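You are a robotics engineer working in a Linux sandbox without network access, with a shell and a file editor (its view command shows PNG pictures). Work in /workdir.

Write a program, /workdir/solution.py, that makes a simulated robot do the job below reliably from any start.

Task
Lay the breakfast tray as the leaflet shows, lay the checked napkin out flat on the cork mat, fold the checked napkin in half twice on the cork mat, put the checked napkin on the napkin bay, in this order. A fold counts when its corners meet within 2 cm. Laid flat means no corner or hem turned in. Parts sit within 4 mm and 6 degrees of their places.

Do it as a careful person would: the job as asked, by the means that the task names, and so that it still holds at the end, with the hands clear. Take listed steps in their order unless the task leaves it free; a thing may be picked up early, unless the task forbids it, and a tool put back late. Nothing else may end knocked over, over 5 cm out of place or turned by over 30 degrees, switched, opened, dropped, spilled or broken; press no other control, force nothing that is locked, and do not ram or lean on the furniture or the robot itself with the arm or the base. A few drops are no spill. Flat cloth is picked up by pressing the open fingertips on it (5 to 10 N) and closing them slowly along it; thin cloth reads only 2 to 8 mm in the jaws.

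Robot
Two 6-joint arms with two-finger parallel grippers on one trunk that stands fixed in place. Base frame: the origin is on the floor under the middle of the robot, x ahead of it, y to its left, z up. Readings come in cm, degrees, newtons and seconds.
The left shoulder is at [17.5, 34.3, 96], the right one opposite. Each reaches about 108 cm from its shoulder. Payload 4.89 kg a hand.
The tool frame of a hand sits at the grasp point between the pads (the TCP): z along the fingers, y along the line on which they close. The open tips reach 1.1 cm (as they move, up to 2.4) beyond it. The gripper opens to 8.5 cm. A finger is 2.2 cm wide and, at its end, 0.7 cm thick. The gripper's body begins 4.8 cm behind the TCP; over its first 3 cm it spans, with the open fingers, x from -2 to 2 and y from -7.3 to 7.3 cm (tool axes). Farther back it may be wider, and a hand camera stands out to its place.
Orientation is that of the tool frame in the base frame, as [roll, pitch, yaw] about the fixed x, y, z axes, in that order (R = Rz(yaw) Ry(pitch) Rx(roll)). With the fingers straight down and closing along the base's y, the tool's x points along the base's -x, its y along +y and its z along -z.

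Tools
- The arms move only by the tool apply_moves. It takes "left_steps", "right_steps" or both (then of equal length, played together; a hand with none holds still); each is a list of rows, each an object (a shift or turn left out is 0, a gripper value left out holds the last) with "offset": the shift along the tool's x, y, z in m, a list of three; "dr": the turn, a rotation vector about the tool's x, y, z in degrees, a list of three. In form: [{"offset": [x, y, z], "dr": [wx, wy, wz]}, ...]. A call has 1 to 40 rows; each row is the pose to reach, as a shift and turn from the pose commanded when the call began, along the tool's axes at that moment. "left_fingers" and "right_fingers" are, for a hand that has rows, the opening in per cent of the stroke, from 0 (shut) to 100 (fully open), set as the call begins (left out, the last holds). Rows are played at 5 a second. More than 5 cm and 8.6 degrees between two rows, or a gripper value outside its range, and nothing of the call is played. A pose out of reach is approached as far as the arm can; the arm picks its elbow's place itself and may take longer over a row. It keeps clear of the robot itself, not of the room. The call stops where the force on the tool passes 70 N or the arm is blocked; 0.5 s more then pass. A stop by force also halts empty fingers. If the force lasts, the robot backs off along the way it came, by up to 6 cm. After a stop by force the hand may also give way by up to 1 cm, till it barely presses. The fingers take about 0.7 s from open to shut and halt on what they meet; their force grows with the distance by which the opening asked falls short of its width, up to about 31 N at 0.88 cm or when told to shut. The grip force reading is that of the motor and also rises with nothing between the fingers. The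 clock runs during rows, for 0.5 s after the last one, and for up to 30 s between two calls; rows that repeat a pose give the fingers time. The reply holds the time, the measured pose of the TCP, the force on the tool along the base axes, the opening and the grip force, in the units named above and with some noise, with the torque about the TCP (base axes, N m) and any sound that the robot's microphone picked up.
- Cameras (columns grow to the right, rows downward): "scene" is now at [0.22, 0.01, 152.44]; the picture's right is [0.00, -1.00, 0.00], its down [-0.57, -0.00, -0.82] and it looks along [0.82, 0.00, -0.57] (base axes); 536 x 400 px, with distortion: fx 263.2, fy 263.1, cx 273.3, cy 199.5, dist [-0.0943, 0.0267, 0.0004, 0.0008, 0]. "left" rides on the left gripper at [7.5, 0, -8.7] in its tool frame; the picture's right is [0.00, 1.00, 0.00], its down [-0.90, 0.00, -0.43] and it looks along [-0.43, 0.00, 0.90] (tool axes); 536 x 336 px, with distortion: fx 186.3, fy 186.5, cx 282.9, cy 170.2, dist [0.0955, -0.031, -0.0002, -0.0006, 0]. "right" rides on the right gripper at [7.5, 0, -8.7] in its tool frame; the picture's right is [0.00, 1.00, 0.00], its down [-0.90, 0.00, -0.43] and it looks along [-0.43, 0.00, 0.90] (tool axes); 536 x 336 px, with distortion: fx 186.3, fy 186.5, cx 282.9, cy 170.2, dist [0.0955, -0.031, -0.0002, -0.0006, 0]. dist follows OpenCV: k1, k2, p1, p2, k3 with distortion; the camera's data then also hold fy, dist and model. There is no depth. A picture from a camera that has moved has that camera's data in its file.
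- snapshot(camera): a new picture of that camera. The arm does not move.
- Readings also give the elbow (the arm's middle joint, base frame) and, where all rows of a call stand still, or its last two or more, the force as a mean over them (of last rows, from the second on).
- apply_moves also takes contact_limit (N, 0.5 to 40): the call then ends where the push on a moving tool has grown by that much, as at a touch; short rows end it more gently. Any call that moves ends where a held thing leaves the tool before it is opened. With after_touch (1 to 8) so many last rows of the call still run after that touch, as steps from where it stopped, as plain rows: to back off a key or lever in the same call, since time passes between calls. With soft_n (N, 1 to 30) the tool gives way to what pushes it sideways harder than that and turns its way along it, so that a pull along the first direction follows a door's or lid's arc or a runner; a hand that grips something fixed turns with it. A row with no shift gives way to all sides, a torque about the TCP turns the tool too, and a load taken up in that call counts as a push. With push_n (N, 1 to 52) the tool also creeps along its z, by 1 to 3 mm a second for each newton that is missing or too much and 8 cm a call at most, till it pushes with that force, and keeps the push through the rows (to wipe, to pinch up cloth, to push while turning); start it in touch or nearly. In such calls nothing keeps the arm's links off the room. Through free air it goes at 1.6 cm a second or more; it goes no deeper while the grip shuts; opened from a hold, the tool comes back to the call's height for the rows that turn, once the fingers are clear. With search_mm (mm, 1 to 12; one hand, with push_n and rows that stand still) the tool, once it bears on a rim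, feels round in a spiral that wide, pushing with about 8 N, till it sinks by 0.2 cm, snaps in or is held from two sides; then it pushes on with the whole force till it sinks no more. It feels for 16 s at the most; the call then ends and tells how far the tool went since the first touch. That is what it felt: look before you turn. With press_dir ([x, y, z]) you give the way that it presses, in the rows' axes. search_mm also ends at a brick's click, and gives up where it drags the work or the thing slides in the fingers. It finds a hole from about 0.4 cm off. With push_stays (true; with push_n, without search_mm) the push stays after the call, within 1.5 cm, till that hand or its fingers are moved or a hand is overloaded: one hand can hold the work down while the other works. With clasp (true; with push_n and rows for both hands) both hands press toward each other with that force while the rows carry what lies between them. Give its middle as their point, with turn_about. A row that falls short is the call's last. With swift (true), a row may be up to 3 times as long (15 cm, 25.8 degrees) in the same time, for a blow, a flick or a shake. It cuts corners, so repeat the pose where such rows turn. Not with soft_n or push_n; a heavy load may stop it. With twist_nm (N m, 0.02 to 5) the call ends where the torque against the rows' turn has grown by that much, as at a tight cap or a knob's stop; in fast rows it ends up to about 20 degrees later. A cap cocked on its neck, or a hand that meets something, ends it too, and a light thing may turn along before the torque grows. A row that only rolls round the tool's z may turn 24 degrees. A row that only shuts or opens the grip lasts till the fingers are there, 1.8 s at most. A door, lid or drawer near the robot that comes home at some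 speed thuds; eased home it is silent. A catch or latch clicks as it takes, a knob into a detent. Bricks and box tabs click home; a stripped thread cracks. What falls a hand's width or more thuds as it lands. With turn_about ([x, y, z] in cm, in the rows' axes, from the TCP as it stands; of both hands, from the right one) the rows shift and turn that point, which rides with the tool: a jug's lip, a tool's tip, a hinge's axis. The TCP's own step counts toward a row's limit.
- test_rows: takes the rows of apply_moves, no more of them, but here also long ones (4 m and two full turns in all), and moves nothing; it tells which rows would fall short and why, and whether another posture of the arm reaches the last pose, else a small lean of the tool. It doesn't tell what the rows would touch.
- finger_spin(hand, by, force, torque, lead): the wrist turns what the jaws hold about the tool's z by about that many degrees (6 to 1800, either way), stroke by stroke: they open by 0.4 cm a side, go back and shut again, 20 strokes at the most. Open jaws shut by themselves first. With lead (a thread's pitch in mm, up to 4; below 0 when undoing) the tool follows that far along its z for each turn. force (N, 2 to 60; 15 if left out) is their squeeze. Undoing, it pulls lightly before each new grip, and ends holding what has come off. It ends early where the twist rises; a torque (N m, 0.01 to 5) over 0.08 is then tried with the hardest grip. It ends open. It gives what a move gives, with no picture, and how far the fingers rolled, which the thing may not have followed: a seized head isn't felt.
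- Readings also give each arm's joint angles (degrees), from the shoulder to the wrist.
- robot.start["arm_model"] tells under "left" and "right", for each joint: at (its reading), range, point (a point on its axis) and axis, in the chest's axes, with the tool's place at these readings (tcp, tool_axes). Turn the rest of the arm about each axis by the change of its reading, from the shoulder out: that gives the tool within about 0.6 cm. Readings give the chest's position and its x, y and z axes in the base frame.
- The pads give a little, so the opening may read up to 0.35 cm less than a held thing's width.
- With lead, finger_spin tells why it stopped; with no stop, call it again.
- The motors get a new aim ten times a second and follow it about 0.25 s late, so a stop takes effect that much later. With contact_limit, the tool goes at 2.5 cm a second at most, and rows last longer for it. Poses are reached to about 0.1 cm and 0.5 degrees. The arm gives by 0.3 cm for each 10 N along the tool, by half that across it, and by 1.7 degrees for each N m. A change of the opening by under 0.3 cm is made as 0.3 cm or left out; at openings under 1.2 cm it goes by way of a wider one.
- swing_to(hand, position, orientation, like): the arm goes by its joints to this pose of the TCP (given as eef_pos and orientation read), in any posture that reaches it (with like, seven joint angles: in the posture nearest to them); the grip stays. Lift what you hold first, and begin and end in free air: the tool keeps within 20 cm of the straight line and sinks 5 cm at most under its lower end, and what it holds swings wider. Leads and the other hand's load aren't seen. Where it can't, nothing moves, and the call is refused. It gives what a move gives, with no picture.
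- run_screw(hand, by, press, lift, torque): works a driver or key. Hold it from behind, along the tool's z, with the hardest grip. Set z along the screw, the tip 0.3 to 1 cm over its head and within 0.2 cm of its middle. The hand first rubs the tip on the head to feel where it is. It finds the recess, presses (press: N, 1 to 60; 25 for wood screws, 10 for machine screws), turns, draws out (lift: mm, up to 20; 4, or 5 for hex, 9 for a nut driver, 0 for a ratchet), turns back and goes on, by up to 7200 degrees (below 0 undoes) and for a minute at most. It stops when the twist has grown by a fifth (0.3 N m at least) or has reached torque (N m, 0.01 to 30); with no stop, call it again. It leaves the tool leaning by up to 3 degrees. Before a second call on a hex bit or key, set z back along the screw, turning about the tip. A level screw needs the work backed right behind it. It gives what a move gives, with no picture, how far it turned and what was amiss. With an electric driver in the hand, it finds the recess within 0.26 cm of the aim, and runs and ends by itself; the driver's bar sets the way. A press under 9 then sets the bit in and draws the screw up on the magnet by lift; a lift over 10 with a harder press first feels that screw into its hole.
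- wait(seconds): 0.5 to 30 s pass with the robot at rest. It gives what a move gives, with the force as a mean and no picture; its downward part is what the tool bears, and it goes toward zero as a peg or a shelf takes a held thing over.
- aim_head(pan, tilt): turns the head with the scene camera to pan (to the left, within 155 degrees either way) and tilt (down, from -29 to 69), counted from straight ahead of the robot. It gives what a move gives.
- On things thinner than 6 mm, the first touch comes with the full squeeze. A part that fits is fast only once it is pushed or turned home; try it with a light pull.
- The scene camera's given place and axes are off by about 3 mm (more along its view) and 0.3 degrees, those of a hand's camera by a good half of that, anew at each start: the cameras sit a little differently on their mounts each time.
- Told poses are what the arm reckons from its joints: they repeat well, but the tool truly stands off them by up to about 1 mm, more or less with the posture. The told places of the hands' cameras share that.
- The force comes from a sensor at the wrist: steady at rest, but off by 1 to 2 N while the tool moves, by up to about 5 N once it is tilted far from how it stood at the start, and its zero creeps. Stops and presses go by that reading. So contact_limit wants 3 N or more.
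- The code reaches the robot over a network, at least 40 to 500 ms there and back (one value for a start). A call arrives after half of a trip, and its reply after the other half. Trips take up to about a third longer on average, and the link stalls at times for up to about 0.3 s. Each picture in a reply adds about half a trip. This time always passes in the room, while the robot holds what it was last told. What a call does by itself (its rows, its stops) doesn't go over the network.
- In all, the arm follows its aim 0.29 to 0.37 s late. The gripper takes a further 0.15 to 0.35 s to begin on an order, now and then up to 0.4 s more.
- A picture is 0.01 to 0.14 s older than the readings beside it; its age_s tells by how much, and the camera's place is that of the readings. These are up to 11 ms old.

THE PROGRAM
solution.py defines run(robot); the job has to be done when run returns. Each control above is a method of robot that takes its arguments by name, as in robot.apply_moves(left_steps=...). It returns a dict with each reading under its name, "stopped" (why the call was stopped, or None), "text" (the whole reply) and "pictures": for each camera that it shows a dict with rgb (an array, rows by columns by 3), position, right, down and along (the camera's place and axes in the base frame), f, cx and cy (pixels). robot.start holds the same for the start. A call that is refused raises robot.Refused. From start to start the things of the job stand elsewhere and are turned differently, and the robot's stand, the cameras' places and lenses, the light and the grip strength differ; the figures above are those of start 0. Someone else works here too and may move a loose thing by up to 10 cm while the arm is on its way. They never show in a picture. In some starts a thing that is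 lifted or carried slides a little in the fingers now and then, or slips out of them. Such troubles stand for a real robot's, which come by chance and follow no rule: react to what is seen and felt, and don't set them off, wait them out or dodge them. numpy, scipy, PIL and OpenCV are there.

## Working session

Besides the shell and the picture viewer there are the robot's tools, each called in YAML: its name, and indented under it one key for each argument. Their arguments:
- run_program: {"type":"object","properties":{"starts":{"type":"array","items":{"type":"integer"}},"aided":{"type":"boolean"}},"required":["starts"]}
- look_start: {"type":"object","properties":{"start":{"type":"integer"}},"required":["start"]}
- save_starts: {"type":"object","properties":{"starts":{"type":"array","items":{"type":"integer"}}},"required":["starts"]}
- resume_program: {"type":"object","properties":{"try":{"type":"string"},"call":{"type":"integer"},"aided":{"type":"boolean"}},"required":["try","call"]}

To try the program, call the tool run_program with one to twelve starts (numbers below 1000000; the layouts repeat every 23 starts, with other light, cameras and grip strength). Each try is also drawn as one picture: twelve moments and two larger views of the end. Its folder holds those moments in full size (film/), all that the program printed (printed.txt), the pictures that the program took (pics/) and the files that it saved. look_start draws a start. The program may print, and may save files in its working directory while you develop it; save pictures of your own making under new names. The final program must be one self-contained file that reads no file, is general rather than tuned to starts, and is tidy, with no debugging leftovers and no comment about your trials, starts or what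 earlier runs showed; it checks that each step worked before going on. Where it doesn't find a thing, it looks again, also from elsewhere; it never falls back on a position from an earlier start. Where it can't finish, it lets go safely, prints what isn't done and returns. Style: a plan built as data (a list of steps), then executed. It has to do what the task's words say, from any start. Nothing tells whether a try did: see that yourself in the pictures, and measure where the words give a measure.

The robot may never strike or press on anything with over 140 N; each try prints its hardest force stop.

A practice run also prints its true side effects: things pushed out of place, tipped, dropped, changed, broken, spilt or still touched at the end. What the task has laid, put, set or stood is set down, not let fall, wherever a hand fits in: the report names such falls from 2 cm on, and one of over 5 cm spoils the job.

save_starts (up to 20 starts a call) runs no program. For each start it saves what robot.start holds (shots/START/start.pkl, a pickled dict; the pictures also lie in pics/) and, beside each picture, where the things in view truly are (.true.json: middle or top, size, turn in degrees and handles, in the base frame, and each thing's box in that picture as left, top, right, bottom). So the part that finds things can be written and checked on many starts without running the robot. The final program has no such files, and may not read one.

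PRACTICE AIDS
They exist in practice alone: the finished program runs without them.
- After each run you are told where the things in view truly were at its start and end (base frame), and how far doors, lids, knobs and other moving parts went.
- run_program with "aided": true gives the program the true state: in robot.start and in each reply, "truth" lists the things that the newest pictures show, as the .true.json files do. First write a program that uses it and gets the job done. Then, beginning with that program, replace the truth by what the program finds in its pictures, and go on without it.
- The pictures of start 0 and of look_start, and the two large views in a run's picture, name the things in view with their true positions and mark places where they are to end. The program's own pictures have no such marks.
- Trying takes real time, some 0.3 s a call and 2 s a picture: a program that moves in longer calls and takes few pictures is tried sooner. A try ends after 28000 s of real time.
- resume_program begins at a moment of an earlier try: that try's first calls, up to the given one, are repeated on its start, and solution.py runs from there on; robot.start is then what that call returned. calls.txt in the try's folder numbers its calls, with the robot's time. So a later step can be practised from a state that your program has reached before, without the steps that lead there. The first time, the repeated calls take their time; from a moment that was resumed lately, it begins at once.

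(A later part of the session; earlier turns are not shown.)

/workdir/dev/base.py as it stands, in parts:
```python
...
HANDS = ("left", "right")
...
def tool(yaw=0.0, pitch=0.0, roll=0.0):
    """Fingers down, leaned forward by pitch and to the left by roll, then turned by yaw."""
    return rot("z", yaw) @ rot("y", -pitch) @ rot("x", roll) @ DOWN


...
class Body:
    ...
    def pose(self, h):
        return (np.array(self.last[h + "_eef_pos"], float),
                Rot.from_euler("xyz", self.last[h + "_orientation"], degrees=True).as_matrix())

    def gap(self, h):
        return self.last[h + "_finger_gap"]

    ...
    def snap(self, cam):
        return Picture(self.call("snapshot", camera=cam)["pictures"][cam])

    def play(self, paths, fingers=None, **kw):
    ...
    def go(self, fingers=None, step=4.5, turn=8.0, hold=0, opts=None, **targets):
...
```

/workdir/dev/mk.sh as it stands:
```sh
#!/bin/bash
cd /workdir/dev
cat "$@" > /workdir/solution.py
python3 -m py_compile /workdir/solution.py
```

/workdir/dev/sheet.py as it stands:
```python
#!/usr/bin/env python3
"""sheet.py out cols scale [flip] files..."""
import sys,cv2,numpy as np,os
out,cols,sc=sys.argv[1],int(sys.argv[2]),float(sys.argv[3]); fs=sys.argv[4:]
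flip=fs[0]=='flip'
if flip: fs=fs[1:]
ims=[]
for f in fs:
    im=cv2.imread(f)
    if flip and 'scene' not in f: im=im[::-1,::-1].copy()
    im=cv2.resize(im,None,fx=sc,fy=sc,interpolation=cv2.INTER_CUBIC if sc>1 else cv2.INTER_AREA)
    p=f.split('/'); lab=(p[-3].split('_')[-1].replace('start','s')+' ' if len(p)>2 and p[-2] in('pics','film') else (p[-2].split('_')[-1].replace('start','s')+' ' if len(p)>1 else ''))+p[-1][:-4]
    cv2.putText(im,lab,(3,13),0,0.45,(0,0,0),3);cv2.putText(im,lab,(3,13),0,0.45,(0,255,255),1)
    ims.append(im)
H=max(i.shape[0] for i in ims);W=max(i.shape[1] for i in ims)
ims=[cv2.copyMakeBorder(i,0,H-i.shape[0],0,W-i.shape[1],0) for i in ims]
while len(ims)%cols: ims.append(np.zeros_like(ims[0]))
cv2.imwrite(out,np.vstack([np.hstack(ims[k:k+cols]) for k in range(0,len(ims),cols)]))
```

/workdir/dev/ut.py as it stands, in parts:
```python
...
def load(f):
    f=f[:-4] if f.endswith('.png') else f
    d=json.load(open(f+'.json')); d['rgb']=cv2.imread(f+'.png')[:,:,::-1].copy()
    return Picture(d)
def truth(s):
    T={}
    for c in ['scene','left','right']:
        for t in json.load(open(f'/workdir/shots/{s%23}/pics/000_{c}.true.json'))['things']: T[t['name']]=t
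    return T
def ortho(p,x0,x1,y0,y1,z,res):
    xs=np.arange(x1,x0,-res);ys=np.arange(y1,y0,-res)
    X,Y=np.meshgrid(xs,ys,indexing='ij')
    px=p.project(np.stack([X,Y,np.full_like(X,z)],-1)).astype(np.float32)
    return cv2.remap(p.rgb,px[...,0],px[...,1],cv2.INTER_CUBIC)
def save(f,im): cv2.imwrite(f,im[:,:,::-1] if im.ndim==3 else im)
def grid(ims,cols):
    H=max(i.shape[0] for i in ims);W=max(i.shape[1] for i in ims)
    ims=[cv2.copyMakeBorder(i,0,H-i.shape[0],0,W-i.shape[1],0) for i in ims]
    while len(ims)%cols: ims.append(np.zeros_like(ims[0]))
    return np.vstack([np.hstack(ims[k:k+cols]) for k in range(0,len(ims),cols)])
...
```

View /workdir/tmp/a.png

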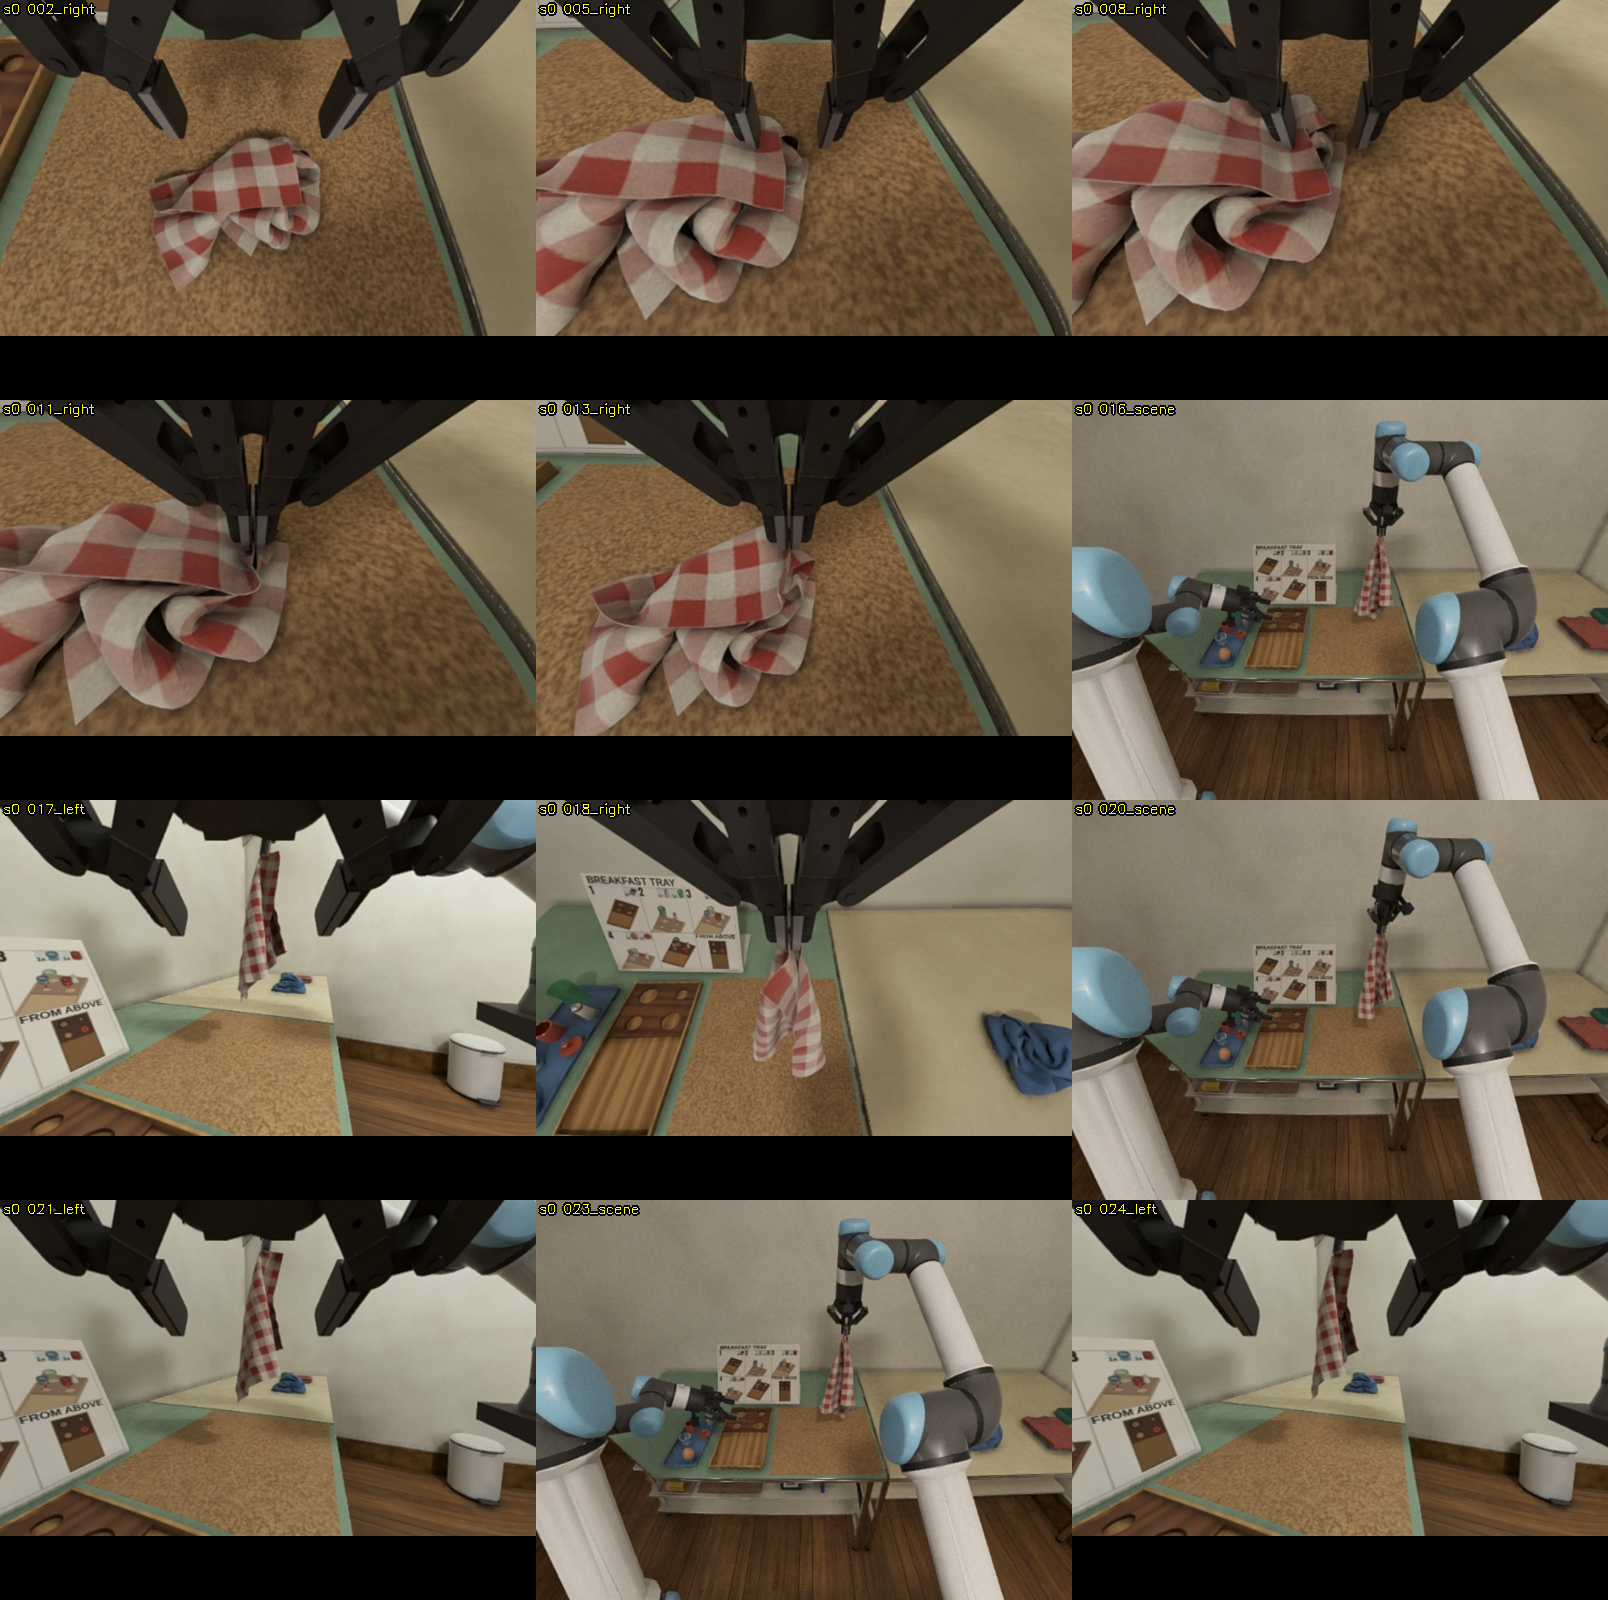

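```bash
cd /workdir/dev; grep -n -i "short\|reach" ../runs/006_start0/calls.txt | head; cat > kin.py <<'EOF'


SIDE = {"left": 1.0, "right": -1.0}
ARM_BASE, ARM_OFFSET, WRIST_LINK, HAND_LINK, ARM_REACH = np.array([6.0, 42.0, 96.0]), 13.4, 10.0, 24.2, 80.0


def stretch(h, p, r):
    """Distance from the shoulder to the wrist that a tool pose needs."""
    w = p - HAND_LINK * r[:, 2] - ARM_BASE * [1, SIDE[h], 1]
    pan = np.arctan2(w[1], w[0]) + SIDE[h] * np.arcsin(min(1.0, ARM_OFFSET / np.hypot(w[0], w[1])))
    across = np.array([-np.sin(pan), np.cos(pan), 0.0])
    link = np.cross(r[:, 2], across)
    w = w - WRIST_LINK * link / np.linalg.norm(link)
    return float(np.linalg.norm(w - across * (w @ across)))


def radial(h, p):
    """Heading from an arm's base to a point, in degrees."""
    return float(np.degrees(np.arctan2(p[1] - SIDE[h] * ARM_BASE[1], p[0] - ARM_BASE[0])))
EOF
python3 -c "
from base import *
exec(open('kin.py').read())
print(stretch('right',np.array([55.13,-22.59,101.7]),tool()), np.hypot(41.1,29.91))
print(stretch('right',np.array([78,-10,92]),tool(0,-25)), stretch('right',np.array([80,-12,123.5]),tool(0,10)))
for z in (76,95,110,122):
  print('z',z,'min pitch radial, right arm; rows y, cols x=65..105')
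  for y in (-35,-25,-15,-5,5,15):
    row=[]
    for x in range(65,110,5):
        p=np.array([x,y,z]);ok=[t for t in range(-30,95,5) if stretch('right',p,tool(radial('right',p),t))<80]
        row.append(ok[0] if ok else None)
    print(y,row)
"
```

```text
50.823290531168965 50.83127088712223
81.16933177447883 81.72738016416353
z 76 min pitch radial, right arm; rows y, cols x=65..105
-35 [-30, -30, -30, -30, -25, -10, 0, 10, 25]
-25 [-30, -30, -30, -30, -20, -10, 0, 15, 30]
-15 [-30, -30, -30, -25, -15, -5, 10, 20, 35]
-5 [-30, -30, -25, -15, -5, 5, 15, 30, None]
5 [-30, -25, -15, -5, 5, 15, 30, 50, None]
15 [-15, -10, 0, 10, 20, 30, None, None, None]
z 95 min pitch radial, right arm; rows y, cols x=65..105
-35 [-30, -30, -30, -25, -15, -5, 5, 15, 30]
-25 [-30, -30, -30, -20, -10, 0, 10, 20, 35]
-15 [-30, -30, -25, -15, -5, 5, 15, 25, 40]
-5 [-30, -25, -15, -10, 0, 10, 20, 35, 50]
5 [-25, -15, -5, 5, 10, 20, 35, 50, None]
15 [-10, 0, 5, 15, 25, 35, 50, None, None]
z 110 min pitch radial, right arm; rows y, cols x=65..105
-35 [-30, -30, -20, -10, 0, 10, 20, 30, 40]
-25 [-30, -30, -20, -10, 0, 10, 20, 30, 45]
-15 [-30, -20, -10, -5, 5, 15, 25, 35, 50]
-5 [-20, -10, -5, 5, 15, 25, 35, 45, 65]
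5 [-10, 0, 5, 15, 25, 35, 45, 60, None]
15 [5, 10, 20, 25, 35, 45, 65, None, None]
z 122 min pitch radial, right arm; rows y, cols x=65..105
-35 [-25, -15, -5, 5, 15, 20, 30, 40, 55]
-25 [-20, -10, 0, 5, 15, 25, 35, 45, 60]
-15 [-15, -5, 5, 10, 20, 30, 40, 50, 70]
-5 [-5, 5, 10, 20, 25, 35, 45, 60, None]
5 [5, 15, 20, 30, 35, 45, 60, None, None]
15 [20, 25, 30, 40, 50, 65, None, None, None]
```

```bash
cd /workdir/dev; cat > ex.py <<'EOF'

import time, json
TRUTHS=[]
_snap=Body.snap
def snap_log(self,cam):
    p=_snap(self,cam)
    TRUTHS.append(dict(cam=cam,pos=p.pos.tolist(),truth=self.last.get('truth'),gap={h:self.gap(h) for h in HANDS},pose={h:self.last[h+'_eef_pos']+self.last[h+'_orientation'] for h in HANDS}))
    json.dump(TRUTHS,open('truths.json','w'))
    return p
Body.snap=snap_log
_play=Body.play
def play_log(self,paths,*a,**k):
    r=_play(self,paths,*a,**k)
    for h in paths:
        if not r['stopped'] and 'push_n' not in k and np.linalg.norm(self.pose(h)[0]-paths[h][-1][0])>1: print('SHORT',h,paths[h][-1][0].round(1),self.pose(h)[0],r['text'][:200])
    return r
Body.play=play_log
def thing(b,name):
    for t in b.last.get('truth') or []:
        if t['name']==name: return t
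def nap(b): return thing(b,'checked napkin')
def rep(b,tag,hs=HANDS):
    n=nap(b)
    s=' | '.join(f"{h[0]} p{b.last[h+'_eef_pos']} F{b.last[h+'_ft_force']} g{b.gap(h)}/{b.last[h+'_grip_force']}" for h in hs)
    print(f"[{b.last['t']}] {tag}: {s} {(b.last['stopped'] or '')[:60]}", (str(n['own_corners']).replace(' ',''),n['lies_open']) if n else '')
def still(b,h,n=3,**kw):
    f=kw.pop('fingers',None); hs=[h] if isinstance(h,str) else h
    return b.play({h:[b.aim[h]]*n for h in hs},{h:f for h in hs} if f is not None else None,**kw)
UP=np.array([0,0,1.0])
def fit(h,p,yaw,least=0):
    for t in range(least,80,5):
        if stretch(h,np.array(p,float),tool(yaw,t))<ARM_REACH: return np.array(p,float),tool(yaw,t)
    return np.array(p,float),tool(yaw,60)
def wrap(a,about,period=180): return (a-about+period/2)%period-period/2+about
def pinch(b,h,xy,yaw,gap=4,z=74.0,F=7,over=5):
    yaw=wrap(yaw,radial(h,xy))
    _,R=fit(h,[xy[0],xy[1],z+8],yaw)
    tip=2.3*R[:,2]+ (1.1*R[:,0] if R[2,0]<-0.05 else 0)
    p=np.r_[xy,z]-tip
    b.go(fingers={h:gap},**{h:[(p+(over+4)*UP,R),(p+1.5*UP,R)]})
    b.go(opts=dict(contact_limit=4),**{h:(p-1*UP,R)}); rep(b,'touch',[h])
    still(b,h,3,push_n=F)
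    still(b,h,5,push_n=F,fingers=0); rep(b,'shut',[h])
    return yaw
EOF
cat > e3.py <<'EOF'

def run(robot):
    b = Body(robot); t=time.time()
    b.last['truth']=robot.start['truth']
    bay=np.array(thing(b,'napkin bay')['top']); M=bay+[8.4,-34.5,-0.6]
    n=nap(b); c=np.array(n['centre'])
    park={'left':([55,M[1]+45,100],tool(0,0)),'right':([55,M[1]-35,100],tool(0,0))}
    def look(h,xy,z=97):
        p=np.array([xy[0]+3,xy[1],z])
        b.go(fingers={h:8.5},**{h:fit(h,p,0,-25)}); b.snap(h); rep(b,'look',[])
    b.go(left=park['left'],right=fit('right',[c[0],c[1],95],0,-25)); b.snap('right')
    # heap
    p,R=fit('right',[c[0],c[1],86],radial('right',c))
    b.go(right=[(p,R),(p-8*UP,R)],fingers={'right':5}); still(b,'right',5,fingers=0); rep(b,'heap',['right'])
    X=M[0]-6
    b.go(right=[(p,R),fit('right',[X,M[1]+10,113],30)],hold=3); b.snap('scene'); rep(b,'hang',['right'])
    b.go(right=[fit('right',[X,M[1]+8,105],30),fit('right',[X,M[1]-18,79],10)],step=3); still(b,'right',4,fingers=8.5)
    b.go(right=(b.aim['right'][0]+12*UP,b.aim['right'][1]))
    look('right',[X,M[1]]); 
    C=np.array(nap(b)['own_corners']); m=np.array(nap(b)['centre']); k=np.argmax(C[:,1])
    d=(m-C[k])[:2]; d/=np.linalg.norm(d)
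    b.go(right=park['right'],left=fit('left',[X,M[1]+15,95],-30))
    yaw=pinch(b,'left',C[k,:2]+1.8*d,np.degrees(np.arctan2(d[1],d[0]))-90); b.snap('left')
    b.go(left=[(b.aim['left'][0]+10*UP,b.aim['left'][1]),fit('left',[X-3,M[1]-8,121],-30)],hold=3); b.snap('scene'); rep(b,'hang',['left'])
    b.go(left=[fit('left',[X-3,M[1]-10,116],-30),fit('left',[X-3,M[1]+23,82],-10)],step=3)
    look('right',[X-3,M[1]-5]); b.snap('scene')
    print(time.time()-t)
EOF
./mk.sh base.py kin.py ex.py e3.py
```

```text
(no output)
```

run_program:
  starts: [0,1,2,3,4,5]
  aided: true

```text
start 0: the program ran to its end; ended at 50 s after 23 calls; force stops 0; side effects: bt napkin is still touched; picture: runs/007_start0/film.png
truly, at the start (base frame, cm): juice glass middle [98.5, 51.9, 78.2], turned -1.0 degrees; salt shaker middle [93.3, 45.5, 77.6], turned -1.0 degrees; marmalade pot middle [88.0, 52.3, 76.6], turned -1.0 degrees; egg cup middle [79.9, 51.8, 76.3], turned 94.0 degrees; marmalade pot lid middle [84.5, 45.3, 75.9], turned 177.0 degrees; boiled egg middle [70.9, 47.0, 77.5], turned -1.0 degrees; checked napkin middle [82.2, -10.0, 76.2], its own corners [[75.4, -9.8, 74.1], [85.2, -18.0, 74.3], [80.0, -14.5, 78.3], [72.6, -2.9, 74.1]], 19% lying open; cork mat top [85.0, -7.0, 74.0], turned -90.0 degrees; napkin bay top [76.6, 27.5, 74.6], turned -90.0 degrees
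truly, at the end (base frame, cm): checked napkin middle [73.1, -1.9, 75.9], its own corners [[75.1, 16.2, 79.1], [67.5, -3.2, 74.1], [78.0, -14.8, 75.7], [77.4, -9.1, 77.5]], 27% lying open; cork mat top [85.0, -7.0, 74.0], turned -90.0 degrees; napkin bay top [76.6, 27.5, 74.6], turned -90.0 degrees; breakfast tray middle [85.0, 27.5, 74.9], turned -90.0 degrees; crockery tray middle [84.9, 49.7, 75.0], turned -91.0 degrees; breakfast leaflet middle [118.5, 25.2, 87.3], turned -91.0 degrees
[11.5] heap: r p[82.21, -10.02, 78.06] F[0.1, -0.7, 0.9] g0.32/10.9  ('[[74.9,-9.7,74.1],[85.3,-17.5,74.2],[81.5,-11.4,77.1],[72.7,-4.6,74.2]]', 0.2)
[14.7] hang: r p[78.93, 3.01, 113.0] F[0.4, 0.9, -0.4] g0.32/10.4  ('[[82.9,8.1,93.1],[86.1,4.9,90.0],[79.2,1.1,110.1],[75.2,1.7,99.1]]', 0.1)
[25.0] look:   ('[[81.4,-8.4,74.1],[81.6,-19.0,74.1],[77.0,-28.3,75.3],[71.6,-15.1,74.4]]', 0.2)
[33.0] touch: l p[81.88, -10.32, 76.5] F[0.3, 0.1, 1.4] g4.08/0.1 stopped in row 1 (left hand): the force on the tool changed  ('[[81.8,-8.2,74.1],[81.6,-19.0,74.0],[77.2,-28.3,75.4],[71.6,-15.0,74.4]]', 0.2)
[36.8] shut: l p[81.93, -10.42, 76.65] F[-0.1, -1.4, 8.0] g0.15/29.2  ('[[81.3,-10.3,74.0],[81.9,-17.3,74.0],[77.5,-26.7,75.5],[71.6,-13.7,74.4]]', 0.19)
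[40.7] hang: l p[76.12, -14.99, 120.57] F[0.5, 0.1, 0.2] g0.15/28.8  ('[[76.6,-15.2,117.9],[72.3,-20.6,89.4],[80.9,-15.3,76.6],[80.8,-13.7,89.3]]', 0.1)
[49.0] look:   ('[[75.1,16.2,79.1],[67.5,-3.2,74.1],[78.0,-14.8,75.7],[77.4,-9.1,77.5]]', 0.27)
186.78101539611816

start 1: the program ran to its end; ended at 49 s after 23 calls; force stops 0; side effects: bt napkin is still touched; picture: runs/007_start1/film.png
truly, at the start (base frame, cm): juice glass middle [98.3, 45.7, 78.2], turned -14.0 degrees; salt shaker middle [91.9, 40.6, 77.6], turned -14.0 degrees; marmalade pot middle [88.2, 48.5, 76.6], turned -14.0 degrees; egg cup middle [78.4, 51.2, 76.3], turned -14.0 degrees; marmalade pot lid middle [78.3, 43.9, 75.8], turned 48.0 degrees; boiled egg middle [70.3, 47.1, 77.5], turned -14.0 degrees; checked napkin middle [89.4, -8.8, 75.8], its own corners [[84.2, -9.1, 74.1], [95.1, -15.8, 74.4], [87.2, -9.2, 78.3], [81.5, 0.1, 74.1]], 17% lying open; cork mat top [85.0, -12.0, 74.0], turned -90.0 degrees; napkin bay top [76.6, 22.5, 74.6], turned -90.0 degrees
truly, at the end (base frame, cm): checked napkin middle [72.1, -4.9, 75.4], its own corners [[75.8, 11.0, 81.6], [82.5, -3.6, 74.1], [66.7, -21.5, 74.1], [80.9, -14.0, 74.3]], 41% lying open; cork mat top [85.0, -12.0, 74.0], turned -90.0 degrees; napkin bay top [76.6, 22.5, 74.6], turned -90.0 degrees; breakfast tray middle [85.0, 22.5, 74.9], turned -90.0 degrees; crockery tray middle [84.6, 46.6, 75.0], turned -104.0 degrees
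[11.8] heap: r p[89.41, -8.79, 78.06] F[-0.9, -0.1, 0.5] g0.39/9.9  ('[[84.1,-8.7,74.1],[94.8,-16.2,74.3],[87.4,-9.4,76.8],[80.9,-0.5,74.1]]', 0.16)
[15.0] hang: r p[79.02, -2.02, 112.99] F[-0.1, -0.7, -1.1] g0.39/9.1  ('[[78.9,0.2,91.2],[85.8,-4.5,92.3],[77.2,-2.9,111.6],[73.3,-1.6,98.9]]', 0.09)
[25.3] look:   ('[[74.6,-13.1,76.1],[81.6,-13.4,74.1],[76.0,-30.2,77.1],[70.4,-21.2,74.4]]', 0.19)
[32.9] touch: l p[75.17, -14.87, 76.51] F[-0.1, 0.8, 1.7] g4.0/0.4 stopped in row 1 (left hand): the force on the tool changed  ('[[75.1,-13.3,76.2],[81.3,-13.4,74.1],[75.9,-30.1,77.0],[70.3,-21.0,74.3]]', 0.19)
[36.8] shut: l p[75.21, -14.87, 76.65] F[0.6, -0.6, 7.3] g0.2/39.4  ('[[75.0,-14.9,76.5],[81.6,-12.3,74.1],[75.4,-28.5,76.9],[69.9,-19.4,74.2]]', 0.18)
[40.7] hang: l p[76.1, -20.23, 120.62] F[1.6, 0.2, 0.8] g0.2/38.4  ('[[76.1,-20.2,120.4],[82.4,-21.1,92.6],[69.6,-23.3,78.8],[77.2,-14.8,92.4]]', 0.12)
[48.1] look:   ('[[75.8,11.0,81.6],[82.5,-3.6,74.1],[66.7,-21.5,74.1],[80.9,-14.0,74.3]]', 0.41)
194.01112747192383

start 2: the program ran to its end; ended at 46 s after 23 calls; force stops 0; side effects: bt napkin is still touched; picture: runs/007_start2/film.png
truly, at the start (base frame, cm): juice glass middle [98.3, 52.0, 78.2], turned -5.0 degrees; salt shaker middle [92.7, 46.0, 77.6], turned -5.0 degrees; marmalade pot middle [87.9, 53.2, 76.6], turned -5.0 degrees; egg cup middle [77.7, 54.4, 76.3], turned -5.0 degrees; marmalade pot lid middle [78.9, 47.3, 75.8], turned 166.0 degrees; boiled egg middle [70.4, 49.1, 77.5], turned -5.0 degrees; checked napkin middle [81.3, -11.5, 76.0], its own corners [[75.5, -8.2, 74.1], [80.9, -20.1, 74.2], [77.2, -13.6, 78.2], [76.3, 0.2, 74.1]], 20% lying open; cork mat top [85.0, -7.0, 74.0], turned -90.0 degrees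; napkin bay top [76.6, 27.5, 74.6], turned -90.0 degrees; crockery tray middle [84.6, 50.8, 75.0], turned -95.0 degrees; breakfast tray middle [85.0, 27.5, 74.9], turned -90.0 degrees
truly, at the end (base frame, cm): checked napkin middle [77.3, -1.1, 75.6], its own corners [[68.7, -10.8, 75.1], [80.1, -13.2, 74.1], [69.7, -4.0, 74.1], [74.7, 17.0, 74.1]], 31% lying open; cork mat top [85.0, -7.0, 74.0], turned -90.0 degrees; napkin bay top [76.6, 27.5, 74.6], turned -90.0 degrees; breakfast tray middle [85.0, 27.5, 74.9], turned -90.0 degrees; crockery tray middle [84.6, 50.8, 75.0], turned -95.0 degrees
[10.9] heap: r p[81.31, -11.48, 78.05] F[0.3, -0.7, 0.4] g0.31/8.3  ('[[75.2,-8.1,74.1],[80.6,-20.2,74.2],[77.3,-13.2,78.6],[75.7,-0.9,74.1]]', 0.21)
[14.0] hang: r p[78.98, 3.0, 113.06] F[0.8, -0.9, -0.7] g0.31/7.8  ('[[82.2,5.6,95.0],[85.7,-2.8,92.2],[75.3,0.7,112.4],[75.8,4.8,98.5]]', 0.1)
[24.0] look:   ('[[80.6,-11.2,74.6],[81.7,-14.2,74.1],[73.9,-27.1,76.1],[73.7,-13.8,75.7]]', 0.18)
[31.1] touch: l p[81.05, -13.06, 76.66] F[-0.1, -0.1, 1.4] g4.03/0.1 stopped in row 1 (left hand): the force on the tool changed  ('[[80.7,-11.2,74.1],[82.1,-15.0,74.0],[73.8,-27.0,76.0],[74.2,-13.3,75.7]]', 0.18)
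[34.8] shut: l p[81.18, -13.13, 76.74] F[1.1, 0.1, 7.0] g0.17/39.7  ('[[81.3,-10.6,74.1],[82.1,-14.3,74.0],[74.0,-25.7,75.7],[74.7,-11.7,75.6]]', 0.17)
[38.6] hang: l p[76.1, -14.95, 120.44] F[-0.1, -0.1, -1.4] g0.11/39.6  ('[[74.1,-20.0,86.3],[77.6,-10.6,81.5],[73.5,-21.4,95.3],[76.8,-10.0,115.1]]', 0.12)
[45.7] look:   ('[[68.7,-10.8,75.1],[80.1,-13.2,74.1],[69.7,-4.0,74.1],[74.7,17.0,74.1]]', 0.31)
190.94931626319885

start 3: the program ran to its end; ended at 49 s after 23 calls; force stops 0; side effects: bt napkin is still touched; picture: runs/007_start3/film.png
truly, at the start (base frame, cm): juice glass middle [98.2, 40.7, 78.2], turned -2.0 degrees; salt shaker middle [93.0, 34.4, 77.6], turned -2.0 degrees; marmalade pot middle [87.7, 41.2, 76.6], turned -2.0 degrees; egg cup middle [80.7, 43.5, 76.3], turned 34.0 degrees; marmalade pot lid middle [82.0, 35.5, 75.8], turned -2.0 degrees; boiled egg middle [70.5, 36.1, 77.5], turned -2.0 degrees; checked napkin middle [89.6, -21.3, 76.0], its own corners [[84.6, -18.4, 74.1], [87.0, -31.7, 74.3], [88.9, -22.5, 81.1], [93.2, -10.5, 74.1]], 19% lying open; cork mat top [85.0, -17.0, 74.0], turned -90.0 degrees; napkin bay top [76.6, 17.5, 74.6], turned -90.0 degrees; breakfast tray middle [85.0, 17.5, 74.9], turned -90.0 degrees; crockery tray middle [84.6, 38.6, 75.0], turned -92.0 degrees
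truly, at the end (base frame, cm): juice glass middle [98.2, 40.7, 78.2], turned -2.0 degrees; salt shaker middle [93.0, 34.4, 77.6], turned -2.0 degrees; marmalade pot middle [87.7, 41.2, 76.6], turned -2.0 degrees; checked napkin middle [74.2, -1.8, 76.1], its own corners [[63.9, 0.6, 74.1], [72.6, 7.5, 78.4], [75.7, -13.9, 74.1], [77.6, 5.8, 79.2]], 26% lying open; cork mat top [85.0, -17.0, 74.0], turned -90.0 degrees; napkin bay top [76.6, 17.5, 74.6], turned -90.0 degrees; breakfast tray middle [85.0, 17.5, 74.9], turned -90.0 degrees; crockery tray middle [84.6, 38.6, 75.0], turned -92.0 degrees
[10.8] heap: r p[89.65, -21.3, 78.03] F[0.1, 0.3, 1.5] g0.42/7.1  ('[[84.5,-18.1,74.3],[87.3,-32.1,74.3],[88.4,-21.7,76.7],[91.9,-10.7,74.1]]', 0.21)
[14.3] hang: r p[79.01, -7.0, 112.97] F[-0.3, 0.2, 0.0] g0.3/4.9  ('[[74.5,-4.8,100.3],[75.6,-11.2,91.0],[78.0,-7.7,111.6],[76.6,-2.0,99.4]]', 0.14)
[24.7] look:   ('[[71.6,-26.1,76.3],[73.4,-25.2,74.1],[78.2,-36.0,76.9],[75.6,-21.9,75.4]]', 0.21)
[32.8] touch: l p[75.76, -23.79, 76.65] F[0.2, 0.6, 4.1] g3.99/0.5 stopped in row 1 (left hand): the force on the tool changed  ('[[71.6,-26.1,76.3],[73.5,-25.2,74.2],[78.3,-35.9,76.8],[75.9,-22.1,75.9]]', 0.21)
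[36.8] shut: l p[75.87, -23.73, 76.75] F[0.6, -0.6, 9.1] g0.23/26.4  ('[[70.7,-25.5,76.0],[73.3,-24.2,74.1],[78.1,-35.3,76.9],[78.4,-23.0,75.7]]', 0.2)
[40.8] hang: l p[76.1, -25.03, 120.62] F[-0.1, 1.1, 2.5] g0.23/26.3  ('[[67.6,-23.7,97.9],[77.1,-23.8,116.1],[79.8,-31.0,95.9],[78.5,-26.4,120.3]]', 0.13)
[48.3] look:   ('[[63.9,0.6,74.1],[72.6,7.5,78.4],[75.7,-13.9,74.1],[77.6,5.8,79.3]]', 0.26)
195.34232473373413

start 4: the program ran to its end; ended at 50 s after 23 calls; force stops 0; side effects: bt napkin is still touched; picture: runs/007_start4/film.png
truly, at the start (base frame, cm): juice glass middle [98.1, 48.2, 78.2], turned 1.0 degrees; salt shaker middle [93.2, 41.6, 77.6], turned 1.0 degrees; marmalade pot middle [87.6, 48.2, 76.6], turned 1.0 degrees; egg cup middle [77.4, 48.4, 76.3], turned 1.0 degrees; marmalade pot lid middle [82.2, 42.2, 75.8], turned 1.0 degrees; boiled egg middle [70.7, 42.3, 77.5], turned 1.0 degrees; checked napkin middle [82.1, -15.5, 75.8], its own corners [[75.9, -15.2, 74.1], [84.4, -24.1, 74.2], [94.5, -18.2, 74.1], [78.9, -3.4, 74.1]], 26% lying open; cork mat top [85.0, -12.0, 74.0], turned -90.0 degrees; napkin bay top [76.6, 22.5, 74.6], turned -90.0 degrees
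truly, at the end (base frame, cm): juice glass middle [98.1, 48.2, 78.2], turned 1.0 degrees; salt shaker middle [93.2, 41.6, 77.6], turned 1.0 degrees; checked napkin middle [77.2, -4.9, 75.7], its own corners [[68.5, -8.8, 75.2], [79.9, -17.8, 74.9], [76.8, -14.4, 75.3], [74.2, 11.4, 79.2]], 33% lying open; cork mat top [85.0, -12.0, 74.0], turned -90.0 degrees; napkin bay top [76.6, 22.5, 74.6], turned -90.0 degrees; breakfast tray middle [85.0, 22.5, 74.9], turned -90.0 degrees; crockery tray middle [84.7, 45.5, 75.0], turned -89.0 degrees
[11.5] heap: r p[82.16, -15.54, 78.08] F[0.4, 0.0, 1.1] g0.36/11.2  ('[[75.1,-16.4,74.1],[84.6,-23.7,74.2],[94.8,-17.7,74.1],[79.4,-4.9,74.1]]', 0.25)
[14.8] hang: r p[78.98, -2.0, 112.96] F[0.4, -0.7, -0.4] g0.36/11.7  ('[[70.1,-1.5,100.6],[79.4,-7.3,93.2],[84.3,-0.3,98.1],[75.5,3.1,100.4]]', 0.15)
[25.0] look:   ('[[68.4,-22.7,74.1],[78.6,-19.8,74.1],[82.5,-18.9,74.5],[74.6,-18.1,74.1]]', 0.21)
[33.4] touch: l p[75.73, -19.63, 76.63] F[-0.2, 0.0, 1.4] g4.09/0.1 stopped in row 1 (left hand): the force on the tool changed  ('[[68.4,-22.7,74.1],[78.7,-19.9,74.0],[82.5,-19.0,74.5],[74.2,-18.1,74.1]]', 0.22)
[37.5] shut: l p[75.82, -19.63, 76.77] F[-0.1, -0.8, 8.6] g0.2/44.7  ('[[67.5,-22.3,74.1],[78.4,-18.8,74.0],[82.5,-18.2,74.5],[74.7,-20.0,74.1]]', 0.21)
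[41.4] hang: l p[76.2, -20.01, 120.55] F[0.1, 0.8, 0.2] g0.2/45.0  ('[[73.5,-19.5,90.5],[79.5,-17.0,80.0],[77.6,-25.9,93.4],[76.3,-20.1,117.6]]', 0.13)
[48.9] look:   ('[[68.5,-8.8,75.2],[79.9,-17.8,74.9],[76.8,-14.4,75.3],[74.2,11.3,79.3]]', 0.33)
199.02009081840515

start 5: the program ran to its end; ended at 62 s after 23 calls; force stops 0; side effects: bt napkin is still touched; picture: runs/007_start5/film.png
truly, at the start (base frame, cm): juice glass middle [98.1, 51.6, 78.2], turned -3.0 degrees; salt shaker middle [92.7, 45.4, 77.6], turned -3.0 degrees; marmalade pot middle [87.6, 52.5, 76.6], turned -3.0 degrees; egg cup middle [77.4, 53.4, 76.3], turned -3.0 degrees; marmalade pot lid middle [82.2, 45.7, 75.9], turned -32.0 degrees; boiled egg middle [70.3, 47.8, 77.5], turned -4.0 degrees; checked napkin middle [86.0, -9.3, 76.0], its own corners [[79.9, -6.3, 74.1], [86.5, -18.1, 74.2], [86.1, -10.1, 80.0], [81.4, 2.1, 74.1]], 20% lying open; cork mat top [85.0, -7.0, 74.0], turned -90.0 degrees; napkin bay top [76.6, 27.5, 74.6], turned -90.0 degrees; crockery tray middle [84.4, 49.9, 75.0], turned -94.0 degrees; breakfast tray middle [85.0, 27.5, 74.9], turned -90.0 degrees
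truly, at the end (base frame, cm): checked napkin middle [75.6, 9.3, 76.2], its own corners [[62.3, 3.7, 74.1], [75.7, 16.2, 74.9], [76.1, -1.4, 74.2], [74.7, 16.4, 79.5]], 27% lying open; cork mat top [85.0, -7.0, 74.0], turned -90.0 degrees; napkin bay top [76.6, 27.5, 74.6], turned -90.0 degrees; breakfast tray middle [85.0, 27.5, 74.9], turned -90.0 degrees; crockery tray middle [84.4, 49.9, 75.0], turned -94.0 degrees; breakfast leaflet middle [119.4, 17.6, 87.3], turned -96.0 degrees
[13.6] heap: r p[85.95, -9.24, 78.08] F[0.1, -0.2, 0.4] g0.31/5.9  ('[[78.7,-6.4,74.1],[87.5,-17.8,74.2],[86.4,-9.1,78.1],[81.3,0.1,74.1]]', 0.22)
[17.0] hang: r p[79.01, 3.04, 113.05] F[0.9, -0.1, -0.4] g0.28/4.9  ('[[76.4,5.7,102.5],[79.3,0.0,91.5],[79.8,3.4,113.5],[75.3,8.9,102.4]]', 0.14)
[29.1] look:   ('[[74.2,-17.8,74.4],[74.7,-14.3,74.2],[78.9,-25.0,78.5],[76.9,-14.0,75.2]]', 0.23)
[38.9] touch: l p[78.0, -15.62, 76.61] F[-0.1, 0.0, 0.8] g4.0/0.2 stopped in row 1 (left hand): the force on the tool changed  ('[[74.2,-17.8,74.4],[74.9,-13.9,74.1],[78.8,-25.0,78.5],[76.6,-14.0,74.3]]', 0.23)
[47.2] shut: l p[78.07, -15.63, 76.73] F[0.3, -0.6, 7.4] g0.39/8.8  ('[[73.9,-16.6,74.8],[75.2,-15.6,74.1],[78.3,-24.2,78.4],[77.0,-15.7,74.4]]', 0.21)
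[51.5] hang: l p[76.15, -15.09, 120.56] F[-0.4, -0.4, -0.8] g0.36/7.6  ('[[68.6,-13.1,95.8],[79.8,-13.8,114.8],[78.9,-21.5,98.0],[76.1,-14.9,118.1]]', 0.13)
[60.3] look:   ('[[62.3,3.7,74.1],[75.7,16.2,74.9],[76.1,-1.4,74.2],[74.7,16.4,79.5]]', 0.27)
212.21519231796265
```

```bash
cd /workdir; ls runs/007_start0 runs/007_start0/pics | grep -v json | tr '\n' ' '; dev/sheet.py tmp/a.png 3 1 flip $(for s in 0 1 2 4; do ls runs/007_start$s/pics/*right.png | tail -n +2; done)
```

```text
runs/007_start0: calls.txt film film.png pics printed.txt solution.py  runs/007_start0/pics: 000_left.png 000_right.png 000_scene.png 002_right.png 007_scene.png 013_right.png 021_left.png 024_scene.png 028_right.png 029_scene.png 
```

View /workdir/tmp/a.png

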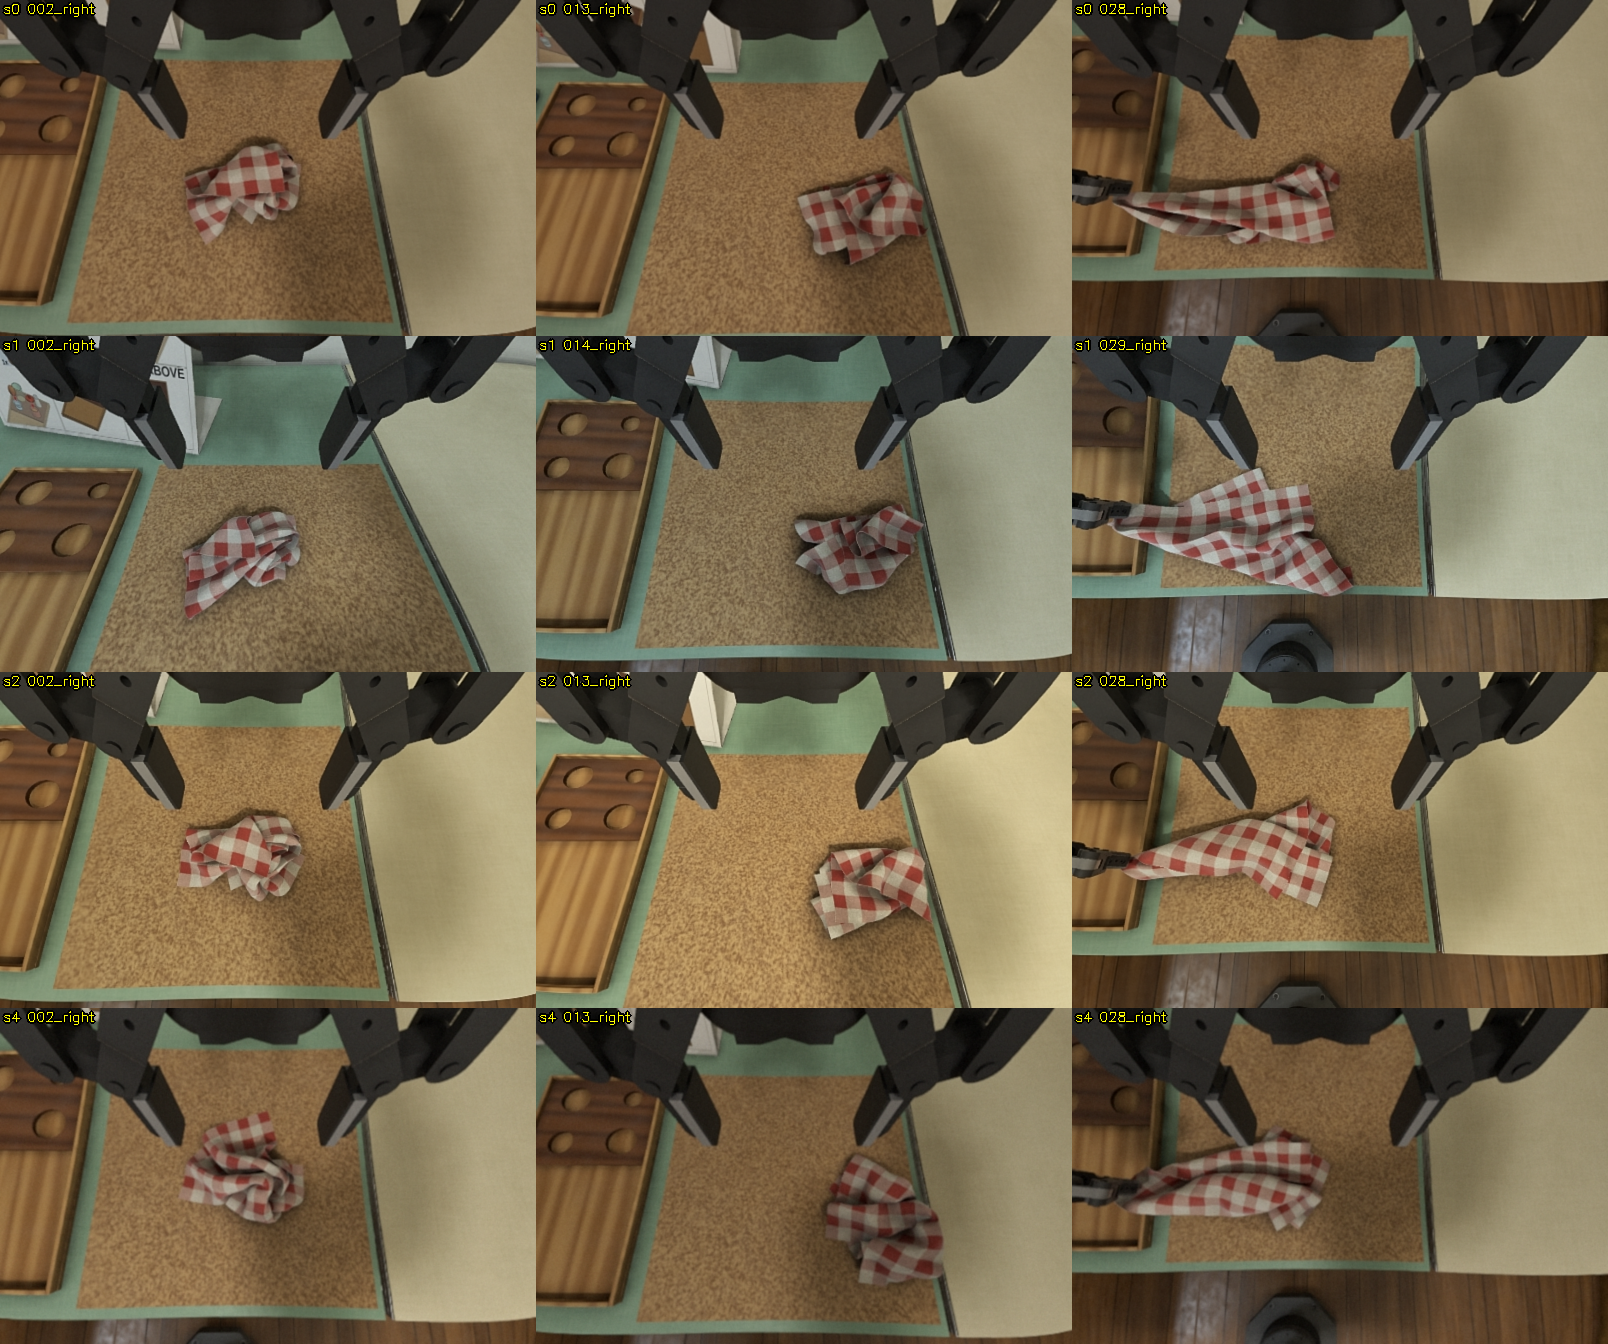

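```bash
cd /workdir/dev
python3 -c "
from ut import *
ims=[]
for s,k in [(0,0),(1,2),(2,2),(4,1)]:
    f=sorted(glob.glob(f'../runs/007_start{s}/pics/*right.png'))[1+k]; p=load(f)
    M=np.array(truth(s)['napkin bay']['top'])+[8.4,-34.5,-.6]
    o=ortho(p,M[0]-25,M[0]+15,M[1]-27,M[1]+27,74,0.1)
    L=np.log(cv2.GaussianBlur(o,(0,0),1.2).astype(np.float32)+6)
    a=L[...,0]-L[...,1];b=L[...,1]-L[...,2]
    a-=np.median(a[50:350,80:460]);b-=np.median(b[50:350,80:460])
    g=lambda v,lo,hi: cv2.applyColorMap(np.clip((v-lo)/(hi-lo)*255,0,255).astype(np.uint8),cv2.COLORMAP_TURBO)[:,:,::-1]
    ims+=[o,g(a,-.6,.7),g(b,-.6,.2)]
save('../tmp/a.png',grid(ims,3))
"
```

```text
(no output)
```

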